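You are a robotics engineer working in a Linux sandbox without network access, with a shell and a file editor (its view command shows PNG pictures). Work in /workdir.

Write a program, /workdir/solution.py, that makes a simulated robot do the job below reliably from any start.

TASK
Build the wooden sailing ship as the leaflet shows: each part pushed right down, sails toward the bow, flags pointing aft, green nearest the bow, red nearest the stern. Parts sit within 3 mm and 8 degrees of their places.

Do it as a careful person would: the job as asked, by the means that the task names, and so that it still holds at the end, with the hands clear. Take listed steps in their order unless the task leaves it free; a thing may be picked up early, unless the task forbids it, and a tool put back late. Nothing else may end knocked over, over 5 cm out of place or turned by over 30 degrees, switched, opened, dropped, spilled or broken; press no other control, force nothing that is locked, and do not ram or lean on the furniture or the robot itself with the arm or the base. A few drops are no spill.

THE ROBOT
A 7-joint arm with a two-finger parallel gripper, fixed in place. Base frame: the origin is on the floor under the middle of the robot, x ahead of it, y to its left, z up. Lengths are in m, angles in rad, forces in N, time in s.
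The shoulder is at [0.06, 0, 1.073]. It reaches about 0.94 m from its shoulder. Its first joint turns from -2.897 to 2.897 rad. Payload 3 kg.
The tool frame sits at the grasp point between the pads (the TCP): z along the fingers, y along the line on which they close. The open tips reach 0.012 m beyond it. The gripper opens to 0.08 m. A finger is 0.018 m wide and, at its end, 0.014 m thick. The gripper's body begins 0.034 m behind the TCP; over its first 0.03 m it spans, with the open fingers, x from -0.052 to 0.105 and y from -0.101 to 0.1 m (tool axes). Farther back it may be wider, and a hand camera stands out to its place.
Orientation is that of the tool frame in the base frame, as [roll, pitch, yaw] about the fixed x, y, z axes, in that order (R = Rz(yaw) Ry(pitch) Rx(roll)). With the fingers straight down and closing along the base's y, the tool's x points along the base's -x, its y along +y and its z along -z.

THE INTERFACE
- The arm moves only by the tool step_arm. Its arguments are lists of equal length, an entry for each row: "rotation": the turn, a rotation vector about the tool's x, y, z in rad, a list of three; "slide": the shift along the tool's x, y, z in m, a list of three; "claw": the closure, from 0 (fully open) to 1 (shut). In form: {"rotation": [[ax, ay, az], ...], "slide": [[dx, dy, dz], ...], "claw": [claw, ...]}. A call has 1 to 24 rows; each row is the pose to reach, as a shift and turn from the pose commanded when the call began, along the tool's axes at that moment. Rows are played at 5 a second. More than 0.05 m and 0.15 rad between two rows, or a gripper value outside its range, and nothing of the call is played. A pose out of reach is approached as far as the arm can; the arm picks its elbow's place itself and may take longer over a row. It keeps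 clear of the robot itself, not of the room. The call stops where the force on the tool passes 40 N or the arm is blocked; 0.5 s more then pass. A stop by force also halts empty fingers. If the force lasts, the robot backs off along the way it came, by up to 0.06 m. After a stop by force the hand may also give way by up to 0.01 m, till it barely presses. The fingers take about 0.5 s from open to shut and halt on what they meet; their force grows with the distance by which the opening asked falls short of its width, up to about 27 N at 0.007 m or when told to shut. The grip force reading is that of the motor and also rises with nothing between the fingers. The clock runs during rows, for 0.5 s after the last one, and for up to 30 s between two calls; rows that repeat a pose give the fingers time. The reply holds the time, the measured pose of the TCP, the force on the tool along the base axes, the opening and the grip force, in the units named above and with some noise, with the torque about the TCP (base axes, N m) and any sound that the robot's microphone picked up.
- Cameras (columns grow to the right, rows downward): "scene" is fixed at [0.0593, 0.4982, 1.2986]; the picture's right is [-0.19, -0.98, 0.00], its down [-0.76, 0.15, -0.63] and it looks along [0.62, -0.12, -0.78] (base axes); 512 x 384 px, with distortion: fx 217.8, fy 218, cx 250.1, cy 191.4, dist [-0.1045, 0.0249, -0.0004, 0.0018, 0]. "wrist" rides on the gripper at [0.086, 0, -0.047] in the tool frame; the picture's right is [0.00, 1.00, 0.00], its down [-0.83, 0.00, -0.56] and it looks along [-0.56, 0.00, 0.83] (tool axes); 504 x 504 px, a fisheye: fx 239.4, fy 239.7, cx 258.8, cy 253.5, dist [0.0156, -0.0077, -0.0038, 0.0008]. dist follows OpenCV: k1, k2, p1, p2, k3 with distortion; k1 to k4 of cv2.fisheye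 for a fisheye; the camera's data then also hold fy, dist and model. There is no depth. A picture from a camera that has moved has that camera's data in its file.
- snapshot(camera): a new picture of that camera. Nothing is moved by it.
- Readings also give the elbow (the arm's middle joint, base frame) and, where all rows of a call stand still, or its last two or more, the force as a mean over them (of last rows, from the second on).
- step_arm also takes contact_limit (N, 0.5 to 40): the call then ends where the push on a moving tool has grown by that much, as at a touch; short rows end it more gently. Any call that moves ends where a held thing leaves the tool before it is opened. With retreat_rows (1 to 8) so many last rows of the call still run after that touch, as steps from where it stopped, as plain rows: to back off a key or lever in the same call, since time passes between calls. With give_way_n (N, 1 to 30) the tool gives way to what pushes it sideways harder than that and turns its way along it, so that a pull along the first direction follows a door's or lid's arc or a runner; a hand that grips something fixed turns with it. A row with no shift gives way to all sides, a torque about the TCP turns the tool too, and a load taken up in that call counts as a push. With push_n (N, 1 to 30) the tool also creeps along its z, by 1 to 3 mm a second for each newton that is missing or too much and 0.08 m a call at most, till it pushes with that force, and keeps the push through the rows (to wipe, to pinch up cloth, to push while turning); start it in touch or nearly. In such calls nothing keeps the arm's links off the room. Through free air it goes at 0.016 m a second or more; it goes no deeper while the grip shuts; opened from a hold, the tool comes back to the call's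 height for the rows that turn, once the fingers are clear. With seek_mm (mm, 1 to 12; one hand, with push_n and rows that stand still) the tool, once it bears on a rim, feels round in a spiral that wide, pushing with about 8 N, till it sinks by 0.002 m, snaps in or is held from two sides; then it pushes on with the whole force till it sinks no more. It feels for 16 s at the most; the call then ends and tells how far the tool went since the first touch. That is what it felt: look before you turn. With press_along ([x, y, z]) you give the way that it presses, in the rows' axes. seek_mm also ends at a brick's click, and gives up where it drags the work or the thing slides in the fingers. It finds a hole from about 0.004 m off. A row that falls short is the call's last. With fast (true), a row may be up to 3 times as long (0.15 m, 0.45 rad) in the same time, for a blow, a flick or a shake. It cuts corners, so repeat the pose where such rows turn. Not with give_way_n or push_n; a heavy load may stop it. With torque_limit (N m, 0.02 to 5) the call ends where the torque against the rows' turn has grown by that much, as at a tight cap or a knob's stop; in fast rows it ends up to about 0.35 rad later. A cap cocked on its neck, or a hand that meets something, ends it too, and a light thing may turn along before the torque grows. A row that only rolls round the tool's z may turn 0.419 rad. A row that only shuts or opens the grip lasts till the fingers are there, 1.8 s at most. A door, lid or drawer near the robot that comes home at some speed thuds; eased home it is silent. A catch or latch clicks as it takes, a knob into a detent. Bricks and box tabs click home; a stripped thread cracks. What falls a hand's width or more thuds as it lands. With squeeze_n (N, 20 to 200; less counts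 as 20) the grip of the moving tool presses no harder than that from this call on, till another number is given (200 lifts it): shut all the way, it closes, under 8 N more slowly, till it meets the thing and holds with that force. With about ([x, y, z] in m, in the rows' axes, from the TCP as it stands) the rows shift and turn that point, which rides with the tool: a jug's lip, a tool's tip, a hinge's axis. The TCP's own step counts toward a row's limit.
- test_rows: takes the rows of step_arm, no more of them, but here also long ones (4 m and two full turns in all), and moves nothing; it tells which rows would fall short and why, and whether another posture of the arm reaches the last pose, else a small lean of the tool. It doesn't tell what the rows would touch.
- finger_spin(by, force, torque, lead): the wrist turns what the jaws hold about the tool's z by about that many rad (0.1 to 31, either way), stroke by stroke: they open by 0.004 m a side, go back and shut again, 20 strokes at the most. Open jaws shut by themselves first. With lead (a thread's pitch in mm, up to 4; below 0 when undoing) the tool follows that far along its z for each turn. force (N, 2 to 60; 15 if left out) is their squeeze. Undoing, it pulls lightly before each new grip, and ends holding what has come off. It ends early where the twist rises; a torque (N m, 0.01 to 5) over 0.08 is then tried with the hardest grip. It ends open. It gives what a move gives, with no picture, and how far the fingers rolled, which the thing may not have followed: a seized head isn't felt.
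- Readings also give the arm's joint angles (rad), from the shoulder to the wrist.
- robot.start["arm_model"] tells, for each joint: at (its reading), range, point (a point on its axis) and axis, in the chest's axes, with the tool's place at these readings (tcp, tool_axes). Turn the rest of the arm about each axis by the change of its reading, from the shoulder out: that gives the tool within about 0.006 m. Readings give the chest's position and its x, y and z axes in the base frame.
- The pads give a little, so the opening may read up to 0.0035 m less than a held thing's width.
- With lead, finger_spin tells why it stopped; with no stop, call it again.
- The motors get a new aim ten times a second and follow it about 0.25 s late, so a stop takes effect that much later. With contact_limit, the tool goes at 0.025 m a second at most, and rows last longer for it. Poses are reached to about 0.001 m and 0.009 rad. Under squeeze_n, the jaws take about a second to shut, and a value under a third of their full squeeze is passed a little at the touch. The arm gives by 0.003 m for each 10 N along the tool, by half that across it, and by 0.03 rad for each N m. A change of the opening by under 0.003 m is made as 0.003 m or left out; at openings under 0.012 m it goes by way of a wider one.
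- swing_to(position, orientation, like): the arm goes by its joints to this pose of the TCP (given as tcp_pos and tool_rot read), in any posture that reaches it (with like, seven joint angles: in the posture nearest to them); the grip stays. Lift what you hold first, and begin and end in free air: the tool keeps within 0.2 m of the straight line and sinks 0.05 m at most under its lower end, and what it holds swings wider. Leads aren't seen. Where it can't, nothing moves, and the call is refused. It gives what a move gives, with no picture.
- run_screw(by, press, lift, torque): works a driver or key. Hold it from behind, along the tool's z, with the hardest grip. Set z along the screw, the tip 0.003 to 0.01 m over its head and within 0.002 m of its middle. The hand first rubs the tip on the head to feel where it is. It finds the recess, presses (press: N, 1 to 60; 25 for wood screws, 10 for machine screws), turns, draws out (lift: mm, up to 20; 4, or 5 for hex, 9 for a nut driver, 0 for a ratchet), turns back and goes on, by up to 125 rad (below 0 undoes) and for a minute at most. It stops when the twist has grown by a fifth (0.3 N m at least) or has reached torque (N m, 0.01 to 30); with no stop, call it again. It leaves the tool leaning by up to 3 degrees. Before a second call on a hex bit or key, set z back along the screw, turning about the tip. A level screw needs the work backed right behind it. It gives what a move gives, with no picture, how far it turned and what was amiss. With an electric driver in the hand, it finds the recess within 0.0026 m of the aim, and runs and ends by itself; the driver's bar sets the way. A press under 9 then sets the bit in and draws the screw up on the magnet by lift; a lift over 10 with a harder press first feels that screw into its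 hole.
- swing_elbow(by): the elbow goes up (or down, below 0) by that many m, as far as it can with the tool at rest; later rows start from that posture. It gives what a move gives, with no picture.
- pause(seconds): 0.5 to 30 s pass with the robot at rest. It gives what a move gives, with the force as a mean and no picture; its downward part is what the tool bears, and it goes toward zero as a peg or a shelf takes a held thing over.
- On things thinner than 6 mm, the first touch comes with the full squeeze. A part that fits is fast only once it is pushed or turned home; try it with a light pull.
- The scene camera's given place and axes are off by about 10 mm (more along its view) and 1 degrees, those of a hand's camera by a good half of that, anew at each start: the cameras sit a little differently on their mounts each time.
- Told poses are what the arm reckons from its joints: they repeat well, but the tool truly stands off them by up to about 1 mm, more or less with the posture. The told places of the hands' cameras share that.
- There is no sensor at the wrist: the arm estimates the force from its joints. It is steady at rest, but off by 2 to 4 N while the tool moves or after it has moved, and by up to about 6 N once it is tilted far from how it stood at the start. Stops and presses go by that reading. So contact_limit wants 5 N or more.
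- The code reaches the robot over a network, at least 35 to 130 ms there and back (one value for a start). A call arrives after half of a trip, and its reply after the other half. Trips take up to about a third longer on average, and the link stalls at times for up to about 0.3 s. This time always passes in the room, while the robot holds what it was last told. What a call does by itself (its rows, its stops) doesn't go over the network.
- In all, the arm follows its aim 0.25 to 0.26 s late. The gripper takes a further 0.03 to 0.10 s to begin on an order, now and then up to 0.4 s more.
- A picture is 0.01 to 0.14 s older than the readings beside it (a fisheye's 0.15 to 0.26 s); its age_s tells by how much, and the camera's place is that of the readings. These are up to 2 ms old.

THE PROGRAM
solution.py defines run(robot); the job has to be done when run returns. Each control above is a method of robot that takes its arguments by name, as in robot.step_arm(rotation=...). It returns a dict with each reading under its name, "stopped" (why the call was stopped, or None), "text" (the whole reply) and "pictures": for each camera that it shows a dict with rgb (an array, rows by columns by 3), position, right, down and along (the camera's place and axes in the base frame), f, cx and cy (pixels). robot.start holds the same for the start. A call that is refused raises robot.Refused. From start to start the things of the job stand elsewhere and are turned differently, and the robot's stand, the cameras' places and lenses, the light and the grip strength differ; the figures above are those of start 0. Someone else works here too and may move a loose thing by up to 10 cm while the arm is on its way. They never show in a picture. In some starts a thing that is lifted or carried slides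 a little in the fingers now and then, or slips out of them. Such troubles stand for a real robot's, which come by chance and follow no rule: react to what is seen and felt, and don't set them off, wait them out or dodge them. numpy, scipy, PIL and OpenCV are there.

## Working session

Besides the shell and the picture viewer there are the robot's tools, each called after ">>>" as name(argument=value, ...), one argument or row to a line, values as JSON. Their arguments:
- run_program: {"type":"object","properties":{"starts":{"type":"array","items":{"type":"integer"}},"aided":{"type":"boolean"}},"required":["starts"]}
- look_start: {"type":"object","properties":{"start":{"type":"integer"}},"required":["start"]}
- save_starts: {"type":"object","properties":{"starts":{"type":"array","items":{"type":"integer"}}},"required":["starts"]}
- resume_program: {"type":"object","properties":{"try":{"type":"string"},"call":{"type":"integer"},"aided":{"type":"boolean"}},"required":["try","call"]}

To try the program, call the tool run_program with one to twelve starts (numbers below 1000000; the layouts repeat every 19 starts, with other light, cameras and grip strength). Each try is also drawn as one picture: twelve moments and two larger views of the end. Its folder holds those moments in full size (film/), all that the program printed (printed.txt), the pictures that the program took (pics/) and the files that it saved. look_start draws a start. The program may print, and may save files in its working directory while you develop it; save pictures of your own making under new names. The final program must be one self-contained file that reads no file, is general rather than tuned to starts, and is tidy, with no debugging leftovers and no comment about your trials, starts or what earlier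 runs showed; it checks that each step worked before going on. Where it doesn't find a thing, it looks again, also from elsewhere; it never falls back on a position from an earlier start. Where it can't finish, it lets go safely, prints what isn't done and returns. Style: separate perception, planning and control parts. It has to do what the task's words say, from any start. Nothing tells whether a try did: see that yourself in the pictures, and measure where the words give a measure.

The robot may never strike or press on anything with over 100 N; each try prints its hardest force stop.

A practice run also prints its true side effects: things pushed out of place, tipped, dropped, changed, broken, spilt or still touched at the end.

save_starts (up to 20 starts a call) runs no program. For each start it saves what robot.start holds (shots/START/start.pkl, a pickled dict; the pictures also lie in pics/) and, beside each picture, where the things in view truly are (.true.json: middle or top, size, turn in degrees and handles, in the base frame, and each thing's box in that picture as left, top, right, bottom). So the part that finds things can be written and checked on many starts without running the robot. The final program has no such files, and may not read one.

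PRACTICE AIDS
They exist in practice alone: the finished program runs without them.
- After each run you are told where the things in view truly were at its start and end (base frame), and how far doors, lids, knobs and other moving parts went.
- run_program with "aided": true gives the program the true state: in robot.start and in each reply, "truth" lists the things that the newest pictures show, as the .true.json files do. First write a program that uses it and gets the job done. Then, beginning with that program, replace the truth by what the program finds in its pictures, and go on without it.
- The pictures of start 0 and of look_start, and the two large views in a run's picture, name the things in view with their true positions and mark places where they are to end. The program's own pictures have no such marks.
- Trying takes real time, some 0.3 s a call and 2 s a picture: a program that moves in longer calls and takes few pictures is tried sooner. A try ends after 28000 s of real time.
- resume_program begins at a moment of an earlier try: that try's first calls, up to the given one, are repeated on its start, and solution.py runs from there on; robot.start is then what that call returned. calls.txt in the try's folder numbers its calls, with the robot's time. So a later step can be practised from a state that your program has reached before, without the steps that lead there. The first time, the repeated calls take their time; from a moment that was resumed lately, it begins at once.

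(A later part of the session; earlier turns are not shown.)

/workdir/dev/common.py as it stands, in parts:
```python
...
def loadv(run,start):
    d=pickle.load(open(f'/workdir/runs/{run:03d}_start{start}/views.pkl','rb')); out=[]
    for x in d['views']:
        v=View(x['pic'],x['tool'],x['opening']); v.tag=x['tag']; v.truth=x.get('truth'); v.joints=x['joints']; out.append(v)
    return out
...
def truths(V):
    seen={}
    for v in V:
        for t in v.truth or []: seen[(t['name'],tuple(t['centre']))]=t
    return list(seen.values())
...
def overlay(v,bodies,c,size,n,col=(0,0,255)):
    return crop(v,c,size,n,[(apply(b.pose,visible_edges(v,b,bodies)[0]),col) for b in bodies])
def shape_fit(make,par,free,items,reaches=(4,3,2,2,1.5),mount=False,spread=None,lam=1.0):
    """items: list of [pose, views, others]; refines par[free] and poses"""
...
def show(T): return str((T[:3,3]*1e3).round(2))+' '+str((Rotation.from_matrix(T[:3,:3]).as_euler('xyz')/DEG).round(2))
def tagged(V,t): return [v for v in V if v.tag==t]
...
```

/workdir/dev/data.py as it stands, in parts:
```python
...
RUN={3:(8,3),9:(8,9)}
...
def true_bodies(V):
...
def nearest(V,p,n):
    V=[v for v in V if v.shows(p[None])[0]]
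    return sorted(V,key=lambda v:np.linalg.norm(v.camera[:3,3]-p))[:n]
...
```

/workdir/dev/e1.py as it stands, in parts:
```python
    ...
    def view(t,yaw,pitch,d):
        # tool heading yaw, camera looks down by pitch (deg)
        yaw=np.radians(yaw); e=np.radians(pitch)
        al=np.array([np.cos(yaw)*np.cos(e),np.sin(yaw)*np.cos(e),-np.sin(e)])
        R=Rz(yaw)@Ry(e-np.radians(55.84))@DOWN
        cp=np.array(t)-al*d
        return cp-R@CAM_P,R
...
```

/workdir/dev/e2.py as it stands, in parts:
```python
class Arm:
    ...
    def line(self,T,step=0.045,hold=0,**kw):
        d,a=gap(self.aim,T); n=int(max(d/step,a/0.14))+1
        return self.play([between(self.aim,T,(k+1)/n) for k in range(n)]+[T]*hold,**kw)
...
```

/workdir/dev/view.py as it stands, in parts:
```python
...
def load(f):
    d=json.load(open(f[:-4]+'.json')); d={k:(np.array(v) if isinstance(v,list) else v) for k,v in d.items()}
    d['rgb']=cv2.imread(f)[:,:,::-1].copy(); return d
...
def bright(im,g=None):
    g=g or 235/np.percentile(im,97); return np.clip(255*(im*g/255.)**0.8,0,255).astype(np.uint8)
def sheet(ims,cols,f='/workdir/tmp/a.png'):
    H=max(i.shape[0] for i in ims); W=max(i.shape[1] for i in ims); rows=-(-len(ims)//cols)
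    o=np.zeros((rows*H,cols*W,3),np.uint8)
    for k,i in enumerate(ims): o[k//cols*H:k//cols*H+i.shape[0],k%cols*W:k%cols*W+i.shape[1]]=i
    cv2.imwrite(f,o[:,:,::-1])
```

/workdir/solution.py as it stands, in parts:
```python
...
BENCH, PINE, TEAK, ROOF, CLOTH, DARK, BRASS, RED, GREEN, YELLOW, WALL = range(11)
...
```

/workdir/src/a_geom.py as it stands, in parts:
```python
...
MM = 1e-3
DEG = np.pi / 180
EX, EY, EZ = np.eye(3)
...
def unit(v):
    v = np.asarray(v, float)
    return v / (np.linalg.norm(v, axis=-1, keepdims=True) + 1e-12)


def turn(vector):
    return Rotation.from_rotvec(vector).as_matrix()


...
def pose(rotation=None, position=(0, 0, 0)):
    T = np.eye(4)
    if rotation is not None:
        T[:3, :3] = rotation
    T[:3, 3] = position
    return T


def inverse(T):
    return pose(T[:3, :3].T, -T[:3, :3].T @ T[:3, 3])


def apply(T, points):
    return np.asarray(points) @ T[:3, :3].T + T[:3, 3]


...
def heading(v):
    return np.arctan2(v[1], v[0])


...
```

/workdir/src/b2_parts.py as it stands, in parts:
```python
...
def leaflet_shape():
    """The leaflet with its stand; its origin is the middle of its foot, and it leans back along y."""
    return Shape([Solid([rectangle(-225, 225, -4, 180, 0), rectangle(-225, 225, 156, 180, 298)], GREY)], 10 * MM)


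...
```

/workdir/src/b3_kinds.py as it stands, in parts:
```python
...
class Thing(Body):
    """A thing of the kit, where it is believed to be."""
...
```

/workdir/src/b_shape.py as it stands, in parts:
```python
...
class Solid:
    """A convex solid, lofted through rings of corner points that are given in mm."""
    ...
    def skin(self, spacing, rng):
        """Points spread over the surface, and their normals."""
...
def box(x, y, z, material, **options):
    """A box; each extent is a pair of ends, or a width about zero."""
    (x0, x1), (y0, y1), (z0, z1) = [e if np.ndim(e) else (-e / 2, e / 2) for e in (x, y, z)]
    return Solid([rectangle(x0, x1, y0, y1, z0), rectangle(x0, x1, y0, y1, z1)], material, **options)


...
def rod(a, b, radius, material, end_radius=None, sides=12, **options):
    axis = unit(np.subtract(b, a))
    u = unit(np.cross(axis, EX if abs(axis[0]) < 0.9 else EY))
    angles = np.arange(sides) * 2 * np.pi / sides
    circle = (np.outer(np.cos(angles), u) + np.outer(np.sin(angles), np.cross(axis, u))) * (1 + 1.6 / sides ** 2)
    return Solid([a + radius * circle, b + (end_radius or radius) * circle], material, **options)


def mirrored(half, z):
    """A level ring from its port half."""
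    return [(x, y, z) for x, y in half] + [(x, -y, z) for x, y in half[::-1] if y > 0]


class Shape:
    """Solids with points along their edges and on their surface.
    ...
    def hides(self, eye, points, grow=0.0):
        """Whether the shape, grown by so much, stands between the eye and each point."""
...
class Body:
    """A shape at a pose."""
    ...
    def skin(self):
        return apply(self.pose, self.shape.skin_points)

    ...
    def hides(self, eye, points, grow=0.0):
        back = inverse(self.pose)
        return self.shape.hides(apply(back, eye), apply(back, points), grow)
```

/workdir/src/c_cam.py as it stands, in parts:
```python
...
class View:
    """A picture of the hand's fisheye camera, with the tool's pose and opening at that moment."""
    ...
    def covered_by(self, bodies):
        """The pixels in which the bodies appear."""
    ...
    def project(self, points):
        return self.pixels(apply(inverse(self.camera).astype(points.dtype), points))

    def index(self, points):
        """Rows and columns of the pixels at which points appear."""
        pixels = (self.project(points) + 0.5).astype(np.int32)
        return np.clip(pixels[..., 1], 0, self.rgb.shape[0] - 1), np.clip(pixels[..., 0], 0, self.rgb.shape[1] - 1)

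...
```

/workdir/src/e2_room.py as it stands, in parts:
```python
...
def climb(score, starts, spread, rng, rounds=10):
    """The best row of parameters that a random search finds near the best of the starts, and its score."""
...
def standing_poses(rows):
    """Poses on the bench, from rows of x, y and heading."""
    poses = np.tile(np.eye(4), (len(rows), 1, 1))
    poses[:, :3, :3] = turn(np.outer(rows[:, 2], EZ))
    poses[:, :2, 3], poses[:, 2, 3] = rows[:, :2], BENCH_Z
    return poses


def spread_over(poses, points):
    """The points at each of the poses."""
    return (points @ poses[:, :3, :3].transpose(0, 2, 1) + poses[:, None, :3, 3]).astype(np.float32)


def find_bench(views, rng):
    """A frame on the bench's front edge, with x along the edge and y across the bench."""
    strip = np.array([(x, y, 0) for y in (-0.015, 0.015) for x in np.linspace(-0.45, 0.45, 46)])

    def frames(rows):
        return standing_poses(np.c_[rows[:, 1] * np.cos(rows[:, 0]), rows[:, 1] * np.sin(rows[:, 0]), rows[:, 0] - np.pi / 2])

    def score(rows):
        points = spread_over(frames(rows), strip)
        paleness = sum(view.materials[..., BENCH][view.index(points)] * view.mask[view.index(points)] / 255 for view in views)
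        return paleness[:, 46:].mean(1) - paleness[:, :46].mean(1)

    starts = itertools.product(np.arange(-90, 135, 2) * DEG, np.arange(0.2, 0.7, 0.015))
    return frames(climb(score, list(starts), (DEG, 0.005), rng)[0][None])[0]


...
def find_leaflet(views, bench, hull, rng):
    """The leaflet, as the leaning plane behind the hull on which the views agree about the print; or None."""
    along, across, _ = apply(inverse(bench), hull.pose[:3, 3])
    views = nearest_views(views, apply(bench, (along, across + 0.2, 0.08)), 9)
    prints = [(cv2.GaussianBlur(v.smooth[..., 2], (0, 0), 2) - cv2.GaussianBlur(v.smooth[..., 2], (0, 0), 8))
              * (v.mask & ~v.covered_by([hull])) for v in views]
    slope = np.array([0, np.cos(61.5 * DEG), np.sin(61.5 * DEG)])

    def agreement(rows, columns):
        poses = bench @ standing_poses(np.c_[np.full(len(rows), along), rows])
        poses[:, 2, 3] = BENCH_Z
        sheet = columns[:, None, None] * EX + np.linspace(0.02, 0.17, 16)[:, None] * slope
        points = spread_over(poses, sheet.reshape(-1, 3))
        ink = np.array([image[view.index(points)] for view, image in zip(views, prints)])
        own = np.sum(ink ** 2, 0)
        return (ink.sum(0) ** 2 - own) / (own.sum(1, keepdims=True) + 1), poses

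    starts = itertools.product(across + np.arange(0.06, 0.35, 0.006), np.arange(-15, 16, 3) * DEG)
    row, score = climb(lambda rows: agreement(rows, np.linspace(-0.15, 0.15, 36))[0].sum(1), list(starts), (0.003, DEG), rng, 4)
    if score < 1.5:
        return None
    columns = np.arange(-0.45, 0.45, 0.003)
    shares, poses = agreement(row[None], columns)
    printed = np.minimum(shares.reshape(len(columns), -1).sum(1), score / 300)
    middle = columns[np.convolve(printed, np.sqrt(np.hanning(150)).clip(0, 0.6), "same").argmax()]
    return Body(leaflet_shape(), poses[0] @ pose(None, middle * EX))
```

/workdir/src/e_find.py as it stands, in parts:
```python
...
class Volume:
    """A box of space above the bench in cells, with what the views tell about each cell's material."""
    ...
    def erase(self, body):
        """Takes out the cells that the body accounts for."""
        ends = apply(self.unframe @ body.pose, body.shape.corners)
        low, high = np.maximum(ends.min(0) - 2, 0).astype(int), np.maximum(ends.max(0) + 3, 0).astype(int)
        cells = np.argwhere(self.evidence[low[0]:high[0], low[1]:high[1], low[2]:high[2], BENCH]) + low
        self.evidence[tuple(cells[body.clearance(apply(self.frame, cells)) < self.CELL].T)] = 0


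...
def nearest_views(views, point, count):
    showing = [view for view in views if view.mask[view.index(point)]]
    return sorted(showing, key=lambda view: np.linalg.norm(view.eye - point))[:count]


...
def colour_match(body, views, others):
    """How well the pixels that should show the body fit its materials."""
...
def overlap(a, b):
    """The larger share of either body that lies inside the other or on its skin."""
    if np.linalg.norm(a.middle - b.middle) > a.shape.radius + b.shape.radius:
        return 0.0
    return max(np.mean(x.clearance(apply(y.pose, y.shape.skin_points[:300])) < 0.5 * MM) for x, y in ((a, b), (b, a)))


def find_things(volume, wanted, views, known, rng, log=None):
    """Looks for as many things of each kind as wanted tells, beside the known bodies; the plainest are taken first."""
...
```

View /workdir/tmp/b.png

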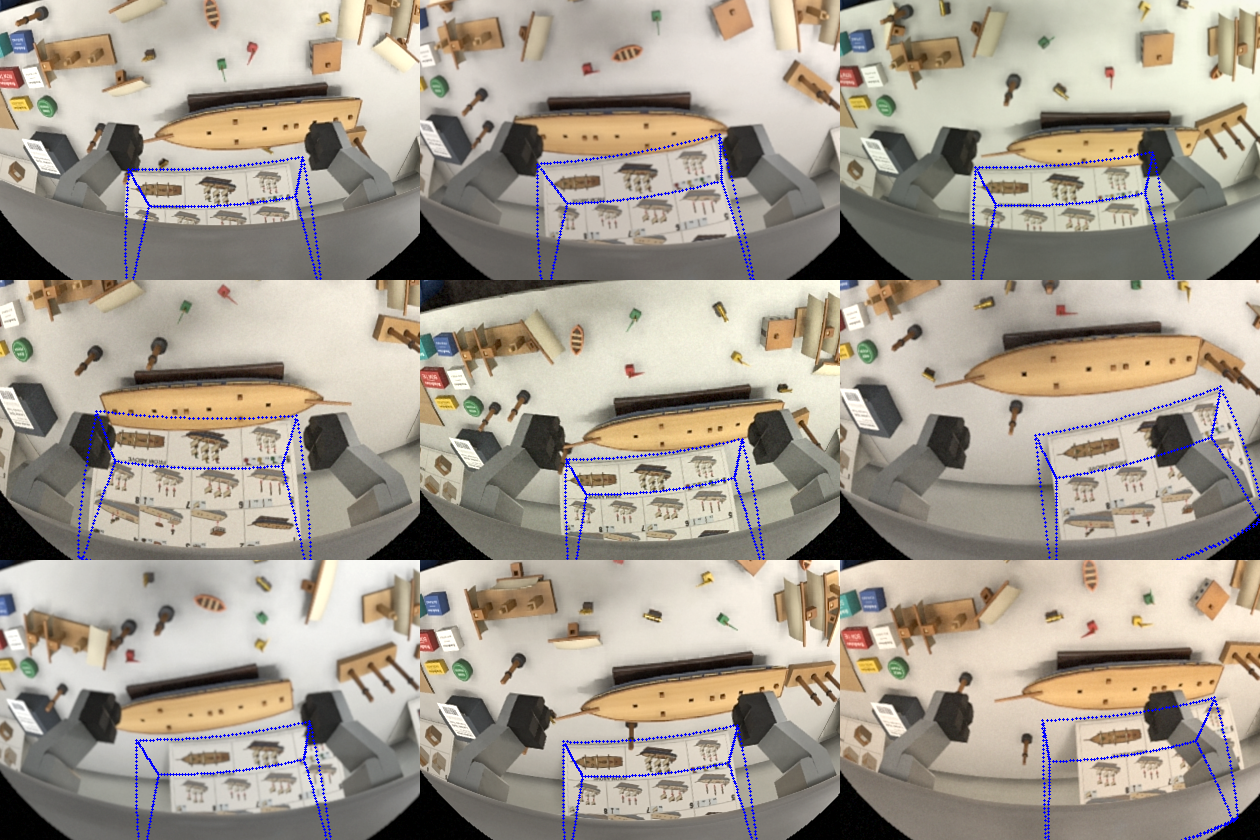

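```bash
cd /workdir && python - <<'E'
s=open('src/e2_room.py').read()
s=s.replace("for y in (-0.015, 0.015) for x in np.linspace(-0.45, 0.45, 46)])","for y in (-0.016, -0.004, 0.004, 0.016) for x in np.linspace(-0.45, 0.45, 30)])")
s=s.replace("paleness[:, 46:].mean(1) - paleness[:, :46].mean(1)","paleness[:, 60:].mean(1) - paleness[:, :60].mean(1)")
a=s.index("    views = nearest_views(views, apply(bench, (along")
s=s[:a]+'''    views = sorted(views, key=lambda view: np.linalg.norm(view.eye - apply(bench, (along, across + 0.2, 0.08))))[:12]
    clear = [view.mask & ~view.covered_by([hull]) for view in views]
    prints = [cv2.GaussianBlur(np.log(v.smooth[..., 2] + 6), (0, 0), 1.5) for v in views]
    prints = [np.clip(image - cv2.blur(image, (21, 21)), -0.15, 0.15) * seen for image, seen in zip(prints, clear)]
    slope = np.array([0, np.cos(61.5 * DEG), np.sin(61.5 * DEG)])

    def frames(rows):
        return standing_poses(np.c_[apply(bench, np.c_[np.full(len(rows), along), rows])[:, :2], rows[:, 1] + heading(bench[:3, 0])])

    def agreement(rows, columns, heights):
        points = spread_over(frames(rows), (columns[:, None, None] * EX + heights[:, None] * slope).reshape(-1, 3))
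        places = [view.index(points) for view in views]
        ink = np.array([image[at] for image, at in zip(prints, places)])
        count = sum(seen[at].astype(np.float32) for seen, at in zip(clear, places))
        shared = (ink.sum(0) ** 2 - np.sum(ink ** 2, 0)) / (count * (count - 1) + 2)
        return shared.reshape(len(rows), len(columns), -1).mean(2) / 0.15 ** 2

    starts = itertools.product(across + np.arange(0.06, 0.35, 0.006), np.arange(-15, 16, 3) * DEG)
    columns, heights = np.linspace(-0.15, 0.15, 36), np.linspace(0.02, 0.17, 16)
    row, score = climb(lambda rows: agreement(rows, columns, heights).mean(1), list(starts), (0.003, DEG), rng, 4)
    if score < 0.05:
        return None
    columns = np.arange(-0.45, 0.45, 0.003)
    printed = ndimage.uniform_filter1d(agreement(row[None], columns, np.linspace(0.01, 0.19, 60))[0], 5)
    global dbg; dbg=(printed,score)
    printed = np.clip(printed / score - 0.3, -0.1, 0.3)
    middle = columns[np.convolve(printed, np.sqrt(np.hanning(142)).clip(0, 0.5), "same").argmax()]
    return Body(leaflet_shape(), frames(row[None])[0] @ pose(None, middle * EX))
'''
open('src/e2_room.py','w').write(s)
D={}
import pickle
for f in 'ab': D.update(pickle.load(open(f'tmp/{f}.png.pkl','rb')))
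pickle.dump(D,open('dev/room.pkl','wb'))
E
cat >> dev/data.py <<'E'
def room(k):
    V=loadv(*RUN[k]); m,h,b,l=pickle.load(open('/workdir/dev/room.pkl','rb'))[k]; View.mount_error=m
    return V,Thing(HULL,h),b,Body(leaflet_shape(),l)
E
cat > tmp/t2.py <<'E'
import sys; sys.path.insert(0,'dev')
from data import *
import common
ims=[]; D={}
for k in eval(sys.argv[1]):
    V,H,b,L=room(k); rng=np.random.default_rng(k); O=tagged(V,'over'); S=tagged(V,'survey')
    b=find_bench(O,rng); L=find_leaflet(S,b,H,rng); print(k,'edge %.1f %.3f'%(heading(b[:3,1])/DEG,np.linalg.norm(b[:2,3])),common.dbg[1],show(inverse(b)@L.pose))
    D[k]=(View.mount_error,H.pose,b,L.pose); v=nearest(O,L.pose[:3,3],1)[0]
    im=vw.bright(v.rgb).copy(); 
    for x,y in v.project(apply(L.pose,L.shape.solids[0].wire)): cv2.circle(im,(int(x),int(y)),1,(0,0,255),-1)
    im=im[240:460,40:460].copy()
    for i,y in enumerate(common.dbg[0]): cv2.line(im,(360-i,60),(360-i,int(60-y/common.dbg[1]*25)),(255,0,0))
    ims.append(im)
pickle.dump((D,ims),open(sys.argv[2]+'.pkl','wb'))
E
export OMP_NUM_THREADS=1 OPENBLAS_NUM_THREADS=1; python tmp/t2.py "range(10)" tmp/a > tmp/o1 & python tmp/t2.py "range(10,19)" tmp/b > tmp/o2; wait; cat tmp/o1 tmp/o2 | cut -c1-100
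python - <<'E'
import sys,pickle; sys.path.insert(0,'dev'); import view as vw
D={};I=[]
for f in 'ab': d,i=pickle.load(open(f'tmp/{f}.pkl','rb')); D.update(d); I+=i
pickle.dump(D,open('dev/room.pkl','wb')); vw.sheet(I,4)
E
```

```text
0 edge 44.7 0.428 0.37147433 [240.22 441.67   0.  ] [ 0.    0.   -7.93]
1 edge 44.9 0.330 0.37732786 [-80.08 443.16   0.  ] [0.   0.   6.28]
2 edge 45.1 0.379 0.4799627 [-129.35  476.83    0.  ] [0.   0.   3.71]
3 edge 0.2 0.378 0.4816661 [-185.16  475.53    0.  ] [0.   0.   5.71]
4 edge 45.0 0.378 0.45500675 [-98.63 426.86   0.  ] [ 0.    0.   -3.74]
5 edge 44.7 0.329 0.4791219 [-103.37  455.21    0.  ] [0.   0.   9.69]
6 edge 0.2 0.430 0.3491935 [-80.07 403.4    0.  ] [0.  0.  2.7]
7 edge 45.1 0.428 0.45595944 [ 16.03 446.82   0.  ] [0.   0.   8.61]
8 edge 45.4 0.330 0.419171 [-166.8   433.89    0.  ] [ 0.    0.   -4.79]
9 edge 45.1 0.381 0.45666778 [-116.54  455.95    0.  ] [ 0.    0.   -3.27]
10 edge 45.0 0.426 0.3519401 [108.61 457.8    0.  ] [0.   0.   1.47]
11 edge 45.1 0.377 0.44493282 [104.64 455.57   0.  ] [ 0.    0.   10.85]
12 edge 44.7 0.427 0.33987102 [ 75.52 440.11   0.  ] [0.   0.   0.76]
13 edge 45.1 0.330 0.42492402 [112.88 443.     0.  ] [ 0.    0.   -4.54]
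14 edge 44.9 0.478 0.3960522 [ 82.89 424.36   0.  ] [0.   0.   4.67]
15 edge 45.1 0.328 0.39512655 [-102.22  458.62    0.  ] [0.   0.   9.71]
16 edge 44.9 0.429 0.3733024 [  3.79 474.81   0.  ] [0.   0.   5.77]
17 edge 45.1 0.428 0.3834503 [ 69.54 486.41   0.  ] [0.   0.   3.05]
18 edge 45.0 0.426 0.42389172 [-177.42  427.42    0.  ] [ 0.    0.   -1.41]
```

View /workdir/tmp/a.png

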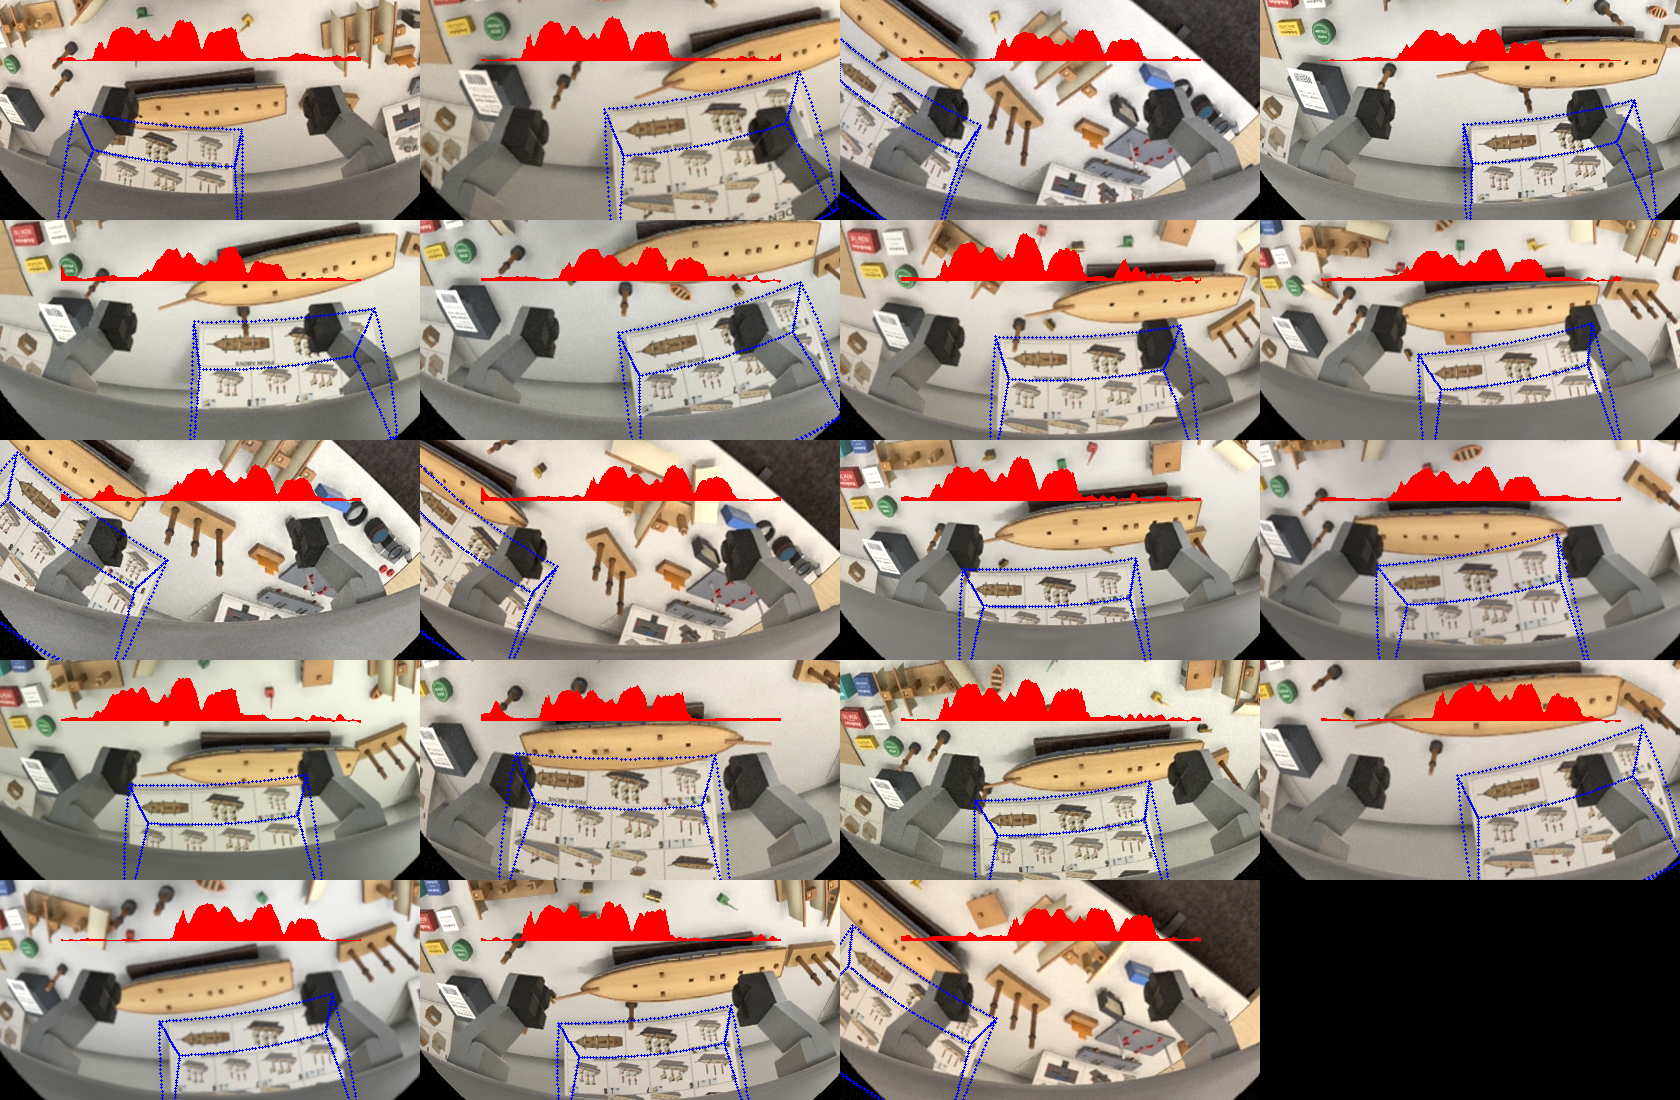

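```bash
cd /workdir && sed -i '/global dbg/d' src/e2_room.py
cat > dev/t_find.py <<'E'
import sys; sys.path.insert(0,'/workdir/dev')
from data import *
for k in eval(sys.argv[1]):
    V,h,b,L=room(k); S=tagged(V,'survey')+tagged(V,'calib'); T=truths(V); t=time.time()
    x=apply(inverse(b),h.pose[:3,3])[0]
    vol=Volume(b@pose(None,(x-0.62,-0.03,0)),(1.24,0.62,0.15),S,[h]); vol.erase(h); vol.erase(L); t1=time.time()-t
    rng=np.random.default_rng(int(sys.argv[2]) if len(sys.argv)>2 else 0); LOG=[]
    F=find_things(vol,{x:x.count for x in RACKS+PARTS},S,[h],rng,lambda l,t,a:LOG.append((l,t,a)))
    miss=[x.name for x in RACKS+PARTS if sum(f.kind is x for f in F)<x.count]
    bad=[x['name'] for x in T if x['name']!='ship hull' and not any(np.linalg.norm(f.middle-x['centre'])<0.005 and f.kind.name in x['name'] for f in F)]
    late=['%s:%s %.2f/%.2f'%(l,t.kind.name,t.merit,max([f.merit for f in F if f.kind is t.kind and np.linalg.norm(f.middle-t.middle)<0.01]+[0])) for l,t,a in LOG if a and l<0.57]
    false=max([(round(t.merit,2),t.kind.name) for l,t,a in LOG if all(overlap(t,f)<0.12 for f in F)]+[(0,'')])
    print(k,'t %.0f %.0f'%(t1,time.time()-t),'MISS',miss,'BAD',bad,'late',late,'false',false,'min %.2f'%min(f.merit for f in F),flush=True)
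    pickle.dump([(f.kind.name,f.pose,f.merit) for f in F],open(f'/workdir/tmp/found_{k}.pkl','wb'))
E
cat > dev/both.sh <<'E'
#!/bin/bash
export OMP_NUM_THREADS=1 OPENBLAS_NUM_THREADS=1 MALLOC_TRIM_THRESHOLD_=1000000000 MALLOC_MMAP_THRESHOLD_=1000000000
s=$1; shift
python $s "range(0,19,2)" "$@" > /workdir/tmp/o1 2>&1 & python $s "range(1,19,2)" "$@" > /workdir/tmp/o2 2>&1; wait; cat /workdir/tmp/o1 /workdir/tmp/o2
E
chmod +x dev/both.sh; time dev/both.sh dev/t_find.py
```

```text
0 t 17 62 MISS ['lifeboat', 'short mast'] BAD ['lifeboat', 'short mast', 'short mast'] late ['0.56:small sail 0.78/0.77', '0.5:rack of the large sails 0.71/0.71'] false (np.float64(0.44), 'lifeboat') min 0.68
2 t 11 55 MISS ['short mast'] BAD ['short mast'] late ['0.5:small sail 0.63/0.65', '0.5:rack of the large sails 0.55/0.55', '0.45:lifeboat 0.47/0.48'] false (np.float64(0.43), 'lifeboat') min 0.48
4 t 12 54 MISS ['short mast'] BAD ['short mast'] late ['0.5:rack of the large sails 0.54/0.54', '0.45:lifeboat 0.49/0.47'] false (np.float64(0.41), 'lifeboat') min 0.47
6 t 8 60 MISS ['rack of the large sails', 'lifeboat', 'short mast', 'large sail'] BAD ['lifeboat', 'short mast', 'large sail'] late ['0.5:large sail 0.51/0.50', '0.45:large sail 0.74/0.73'] false (np.float64(0.45), 'lifeboat') min 0.50
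8 t 9 52 MISS ['cannon', 'short mast'] BAD ['model cannon', 'short mast', 'short mast'] late ['0.5:rack of the large sails 0.71/0.71', '0.5:lifeboat 0.70/0.71', '0.5:small sail 0.66/0.69'] false (np.float64(0.42), 'lifeboat') min 0.61
10 t 10 46 MISS ['short mast', 'long mast', 'large sail'] BAD ['short mast', 'long mast', 'short mast'] late ['0.56:short mast 0.61/0.62', '0.45:large sail 0.62/0.64'] false (0, '') min 0.62
12 t 7 48 MISS ['short mast'] BAD ['lifeboat', 'short mast'] late ['0.45:lifeboat 0.47/0.47'] false (0, '') min 0.47
14 t 9 46 MISS ['short mast'] BAD ['short mast'] late ['0.56:small sail 0.63/0.72', '0.5:rack of the small sails 0.56/0.56', '0.5:lifeboat 0.52/0.51'] false (np.float64(0.49), 'lifeboat') min 0.51
16 t 5 48 MISS ['lifeboat', 'short mast', 'small sail', 'red flag'] BAD ['lifeboat', 'short mast', 'small sail', 'red flag'] late ['0.56:rack of the large sails 0.57/0.59', '0.56:yellow flag 0.58/0.60', '0.56:helm 0.57/0.57', '0.5:large sail 0.56/0.58', '0.5:cabin 0.57/0.64', '0.45:rack of the small sails 0.49/0.53'] false (0, '') min 0.53
18 t 5 35 MISS ['lifeboat', 'short mast'] BAD ['lifeboat', 'short mast'] late ['0.5:rack of the large sails 0.65/0.65'] false (np.float64(0.41), 'lifeboat') min 0.62
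1 t 15 72 MISS ['short mast', 'long mast', 'large sail'] BAD ['short mast', 'large sail', 'long mast'] late ['0.56:rack of the small sails 0.65/0.67', '0.5:short mast 0.52/0.54', '0.5:lifeboat 0.51/0.51', '0.45:rack of the large sails 0.53/0.56'] false (0, '') min 0.51
3 t 11 54 MISS ['short mast', 'large sail'] BAD ['lifeboat', 'short mast', 'large sail'] late ['0.56:rack of the large sails 0.60/0.60', '0.5:lifeboat 0.52/0.45'] false (np.float64(0.48), 'lifeboat') min 0.45
5 t 11 52 MISS ['short mast'] BAD ['short mast'] late ['0.56:rack of the large sails 0.69/0.71', '0.5:lifeboat 0.57/0.62'] false (np.float64(0.47), 'lifeboat') min 0.61
7 t 9 57 MISS ['short mast', 'long mast'] BAD ['short mast', 'long mast'] late ['0.5:rack of the large sails 0.51/0.50', '0.5:large sail 0.52/0.54', '0.45:short mast 0.57/0.57', '0.45:small sail 0.53/0.69'] false (0, '') min 0.50
9 t 8 54 MISS ['short mast', 'large sail'] BAD ['short mast', 'large sail'] late ['0.56:small sail 0.67/0.66', '0.5:small sail 0.74/0.72', '0.5:lifeboat 0.54/0.55', '0.45:large sail 0.64/0.65'] false (np.float64(0.43), 'lifeboat') min 0.55
11 t 9 58 MISS ['lifeboat', 'short mast', 'red flag'] BAD ['lifeboat', 'short mast', 'red flag', 'short mast'] late ['0.56:cannon 0.59/0.61', '0.5:rack of the large sails 0.63/0.61', '0.5:helm 0.53/0.53', '0.45:large sail 0.68/0.66'] false (np.float64(0.42), 'lifeboat') min 0.53
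13 t 8 63 MISS ['rack of the large sails', 'short mast'] BAD ['short mast'] late ['0.56:rack of the small sails 0.62/0.61', '0.56:small sail 0.64/0.64', '0.56:helm 0.58/0.56', '0.56:yellow flag 0.57/0.59', '0.5:lifeboat 0.52/0.54'] false (0, '') min 0.54
15 t 6 39 MISS ['lifeboat', 'short mast'] BAD ['lifeboat', 'short mast'] late ['0.56:rack of the large sails 0.57/0.55', '0.5:large sail 0.70/0.72'] false (np.float64(0.42), 'lifeboat') min 0.55
17 t 5 27 MISS ['short mast'] BAD ['short mast'] late ['0.56:lifeboat 0.64/0.69'] false (0, '') min 0.64
real	8m32.138s
user	15m45.011s
sys	0m19.649s
```

```bash
cd /workdir && cat > tmp/t2.py <<'E'
import sys; sys.path.insert(0,'dev')
from data import *
ims=[]
for k in (2,11,18):
    V,h,b,L=room(k); S=tagged(V,'survey')+tagged(V,'calib')
    B=[x for x in true_bodies(V) if x.name=='lifeboat'][0]; t=Thing(BOAT,B.pose); vs=nearest_views(S,t.middle,6)
    s=fit(t,vs); print(s,colour_match(t,vs,[]),show(t.pose))
    for v in (vs[0],vs[2],vs[4],vs[5]): ims.append(overlay(v,[t],t.middle,0.08,380))
vw.sheet(ims,4)
E
python tmp/t2.py
```

```text
0.7023982333011369 0.5818791043105037 [370.15 381.66 739.34] [  1.79   0.76 141.17]
0.5760753796555881 0.6128703509739356 [448.85 359.87 739.45] [  2.37  -2.01 148.29]
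0.6581575442152308 0.7237687991639964 [350.33 364.39 739.51] [-0.05  0.79 49.86]
```

View /workdir/tmp/a.png

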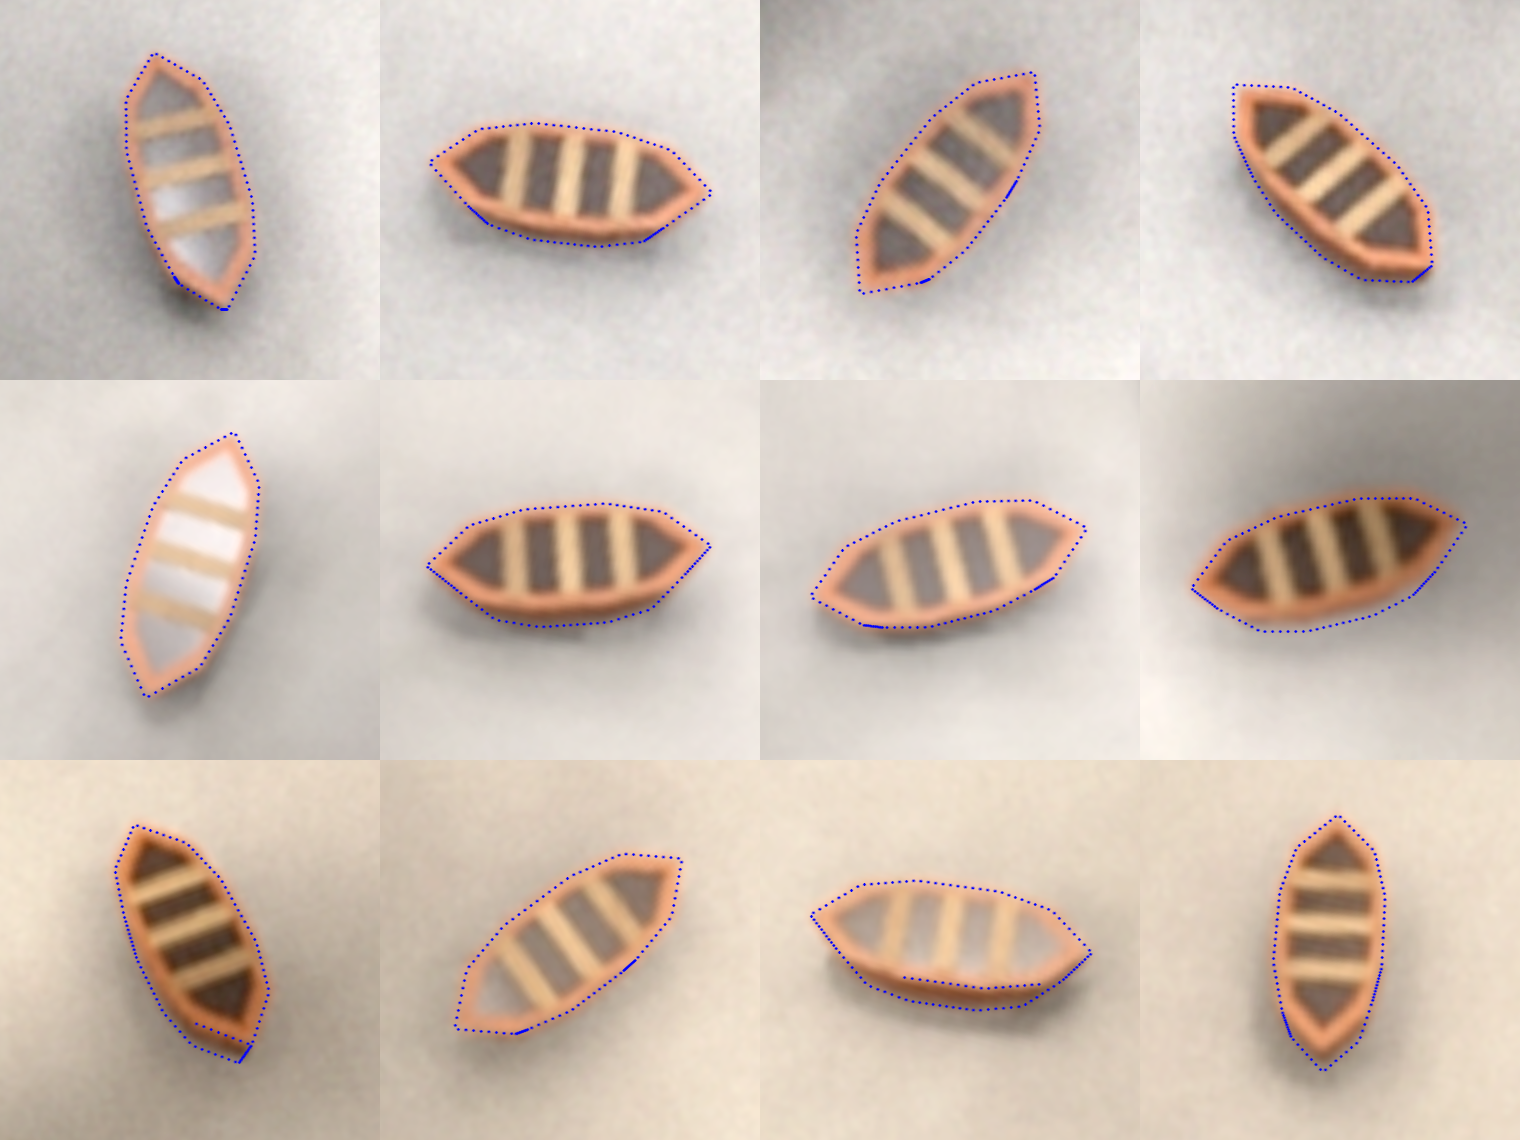

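```bash
cd /workdir && cat > tmp/t2.py <<'E'
import sys; sys.path.insert(0,'dev')
from data import *
items={'lifeboat':[],'model cannon':[]}
for k in (2,4,8,9,10,13,14,17,18,3):
    V,h,b,L=room(k); S=tagged(V,'survey')+tagged(V,'calib'); M=View.mount_error
    for v in S: v.told=v.told@M
    View.mount_error=np.eye(4)
    for B in true_bodies(V):
        if B.name in items:
            vs=nearest_views(S,B.middle,12); vs=[v for v in vs if not h.hides(v.eye,B.skin[:50],0.003).any()]
            fit(B,vs); T=B.pose.copy(); T[:3,:3]=turn(EZ*heading(T[:3,0]))
            items[B.name].append([T,vs,[]])
def boat(p):
    half=[(-p['L'],0),(-p['x1'],p['y1']),(-p['x2'],p['W']),(p['x2'],p['W']),(p['x1'],p['y1']),(p['L'],0)]
    rim=np.array(mirrored(half,p['H']))
    th=[box((x-p['t'],x+p['t']),w,(p['H']-.05,p['H']+.05),PINE,mark=True) for x,w in ((-p['s'],15),(0,16),(p['s'],15))]
    return Shape([Solid([rim*(p['a0'],p['b0'],0),rim*(p['a1'],p['b1'],0.45),rim-1.5*EZ,rim*(0.98,0.95,1)],TEAK),*th])
p=dict(L=29.2,x1=20,y1=8.3,x2=8.6,W=11,H=16.7,t=2,s=11,a0=0.7,b0=0.45,a1=0.9,b1=0.8)
sp=[.003,.003,.0005,.003,.003,.1]
shape_fit(boat,p,list(p),items['lifeboat'],spread=sp)
print(np.mean([i[0][2,3] for i in items['lifeboat']]))
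def cannon(p):
    return Shape([box(p['w'],p['l'],(0,p['h']),DARK),rod((0,p['y0'],p['z0']),(0,p['y1'],p['z1']),p['r0'],YELLOW,p['r1'])],MM)
q=dict(w=15.6,l=21.6,h=12.1,y0=10.6,z0=16.2,y1=-20.5,z1=17.6,r0=3.9,r1=3.4)
shape_fit(cannon,q,list(q),items['model cannon'],spread=sp)
print(np.mean([i[0][2,3] for i in items['model cannon']]))
ims=[]
for sh,it,sz in ((boat(p),items['lifeboat'],0.075),(cannon(q),items['model cannon'],0.05)):
    for i in it[:3]:
        B=Body(sh,i[0]); vs=sorted(i[1],key=lambda v:unit(v.eye-B.middle)[2])
        ims+= [overlay(v,[B],B.middle,sz,300) for v in (vs[0],vs[2],vs[-3])]
vw.sheet(ims,6)
E
python tmp/t2.py
```

```text
rms 0.41 support 0.66 L=29.36(0.10) x1=20.76(0.17) y1=8.56(0.11) x2=9.03(0.32) W=11.44(0.04) H=19.43(0.14) t=2.10(0.02) s=11.00(0.03) a0=0.77(0.01) b0=0.54(0.01) a1=0.91(0.01) b1=0.66(0.01)
0.7375645818305707
rms 0.39 support 0.74 w=16.45(0.06) l=21.31(0.07) h=11.07(0.11) y0=10.42(0.09) z0=15.55(0.12) y1=-19.71(0.08) z1=17.75(0.12) r0=4.24(0.05) r1=3.63(0.04)
0.7401527028648612
```

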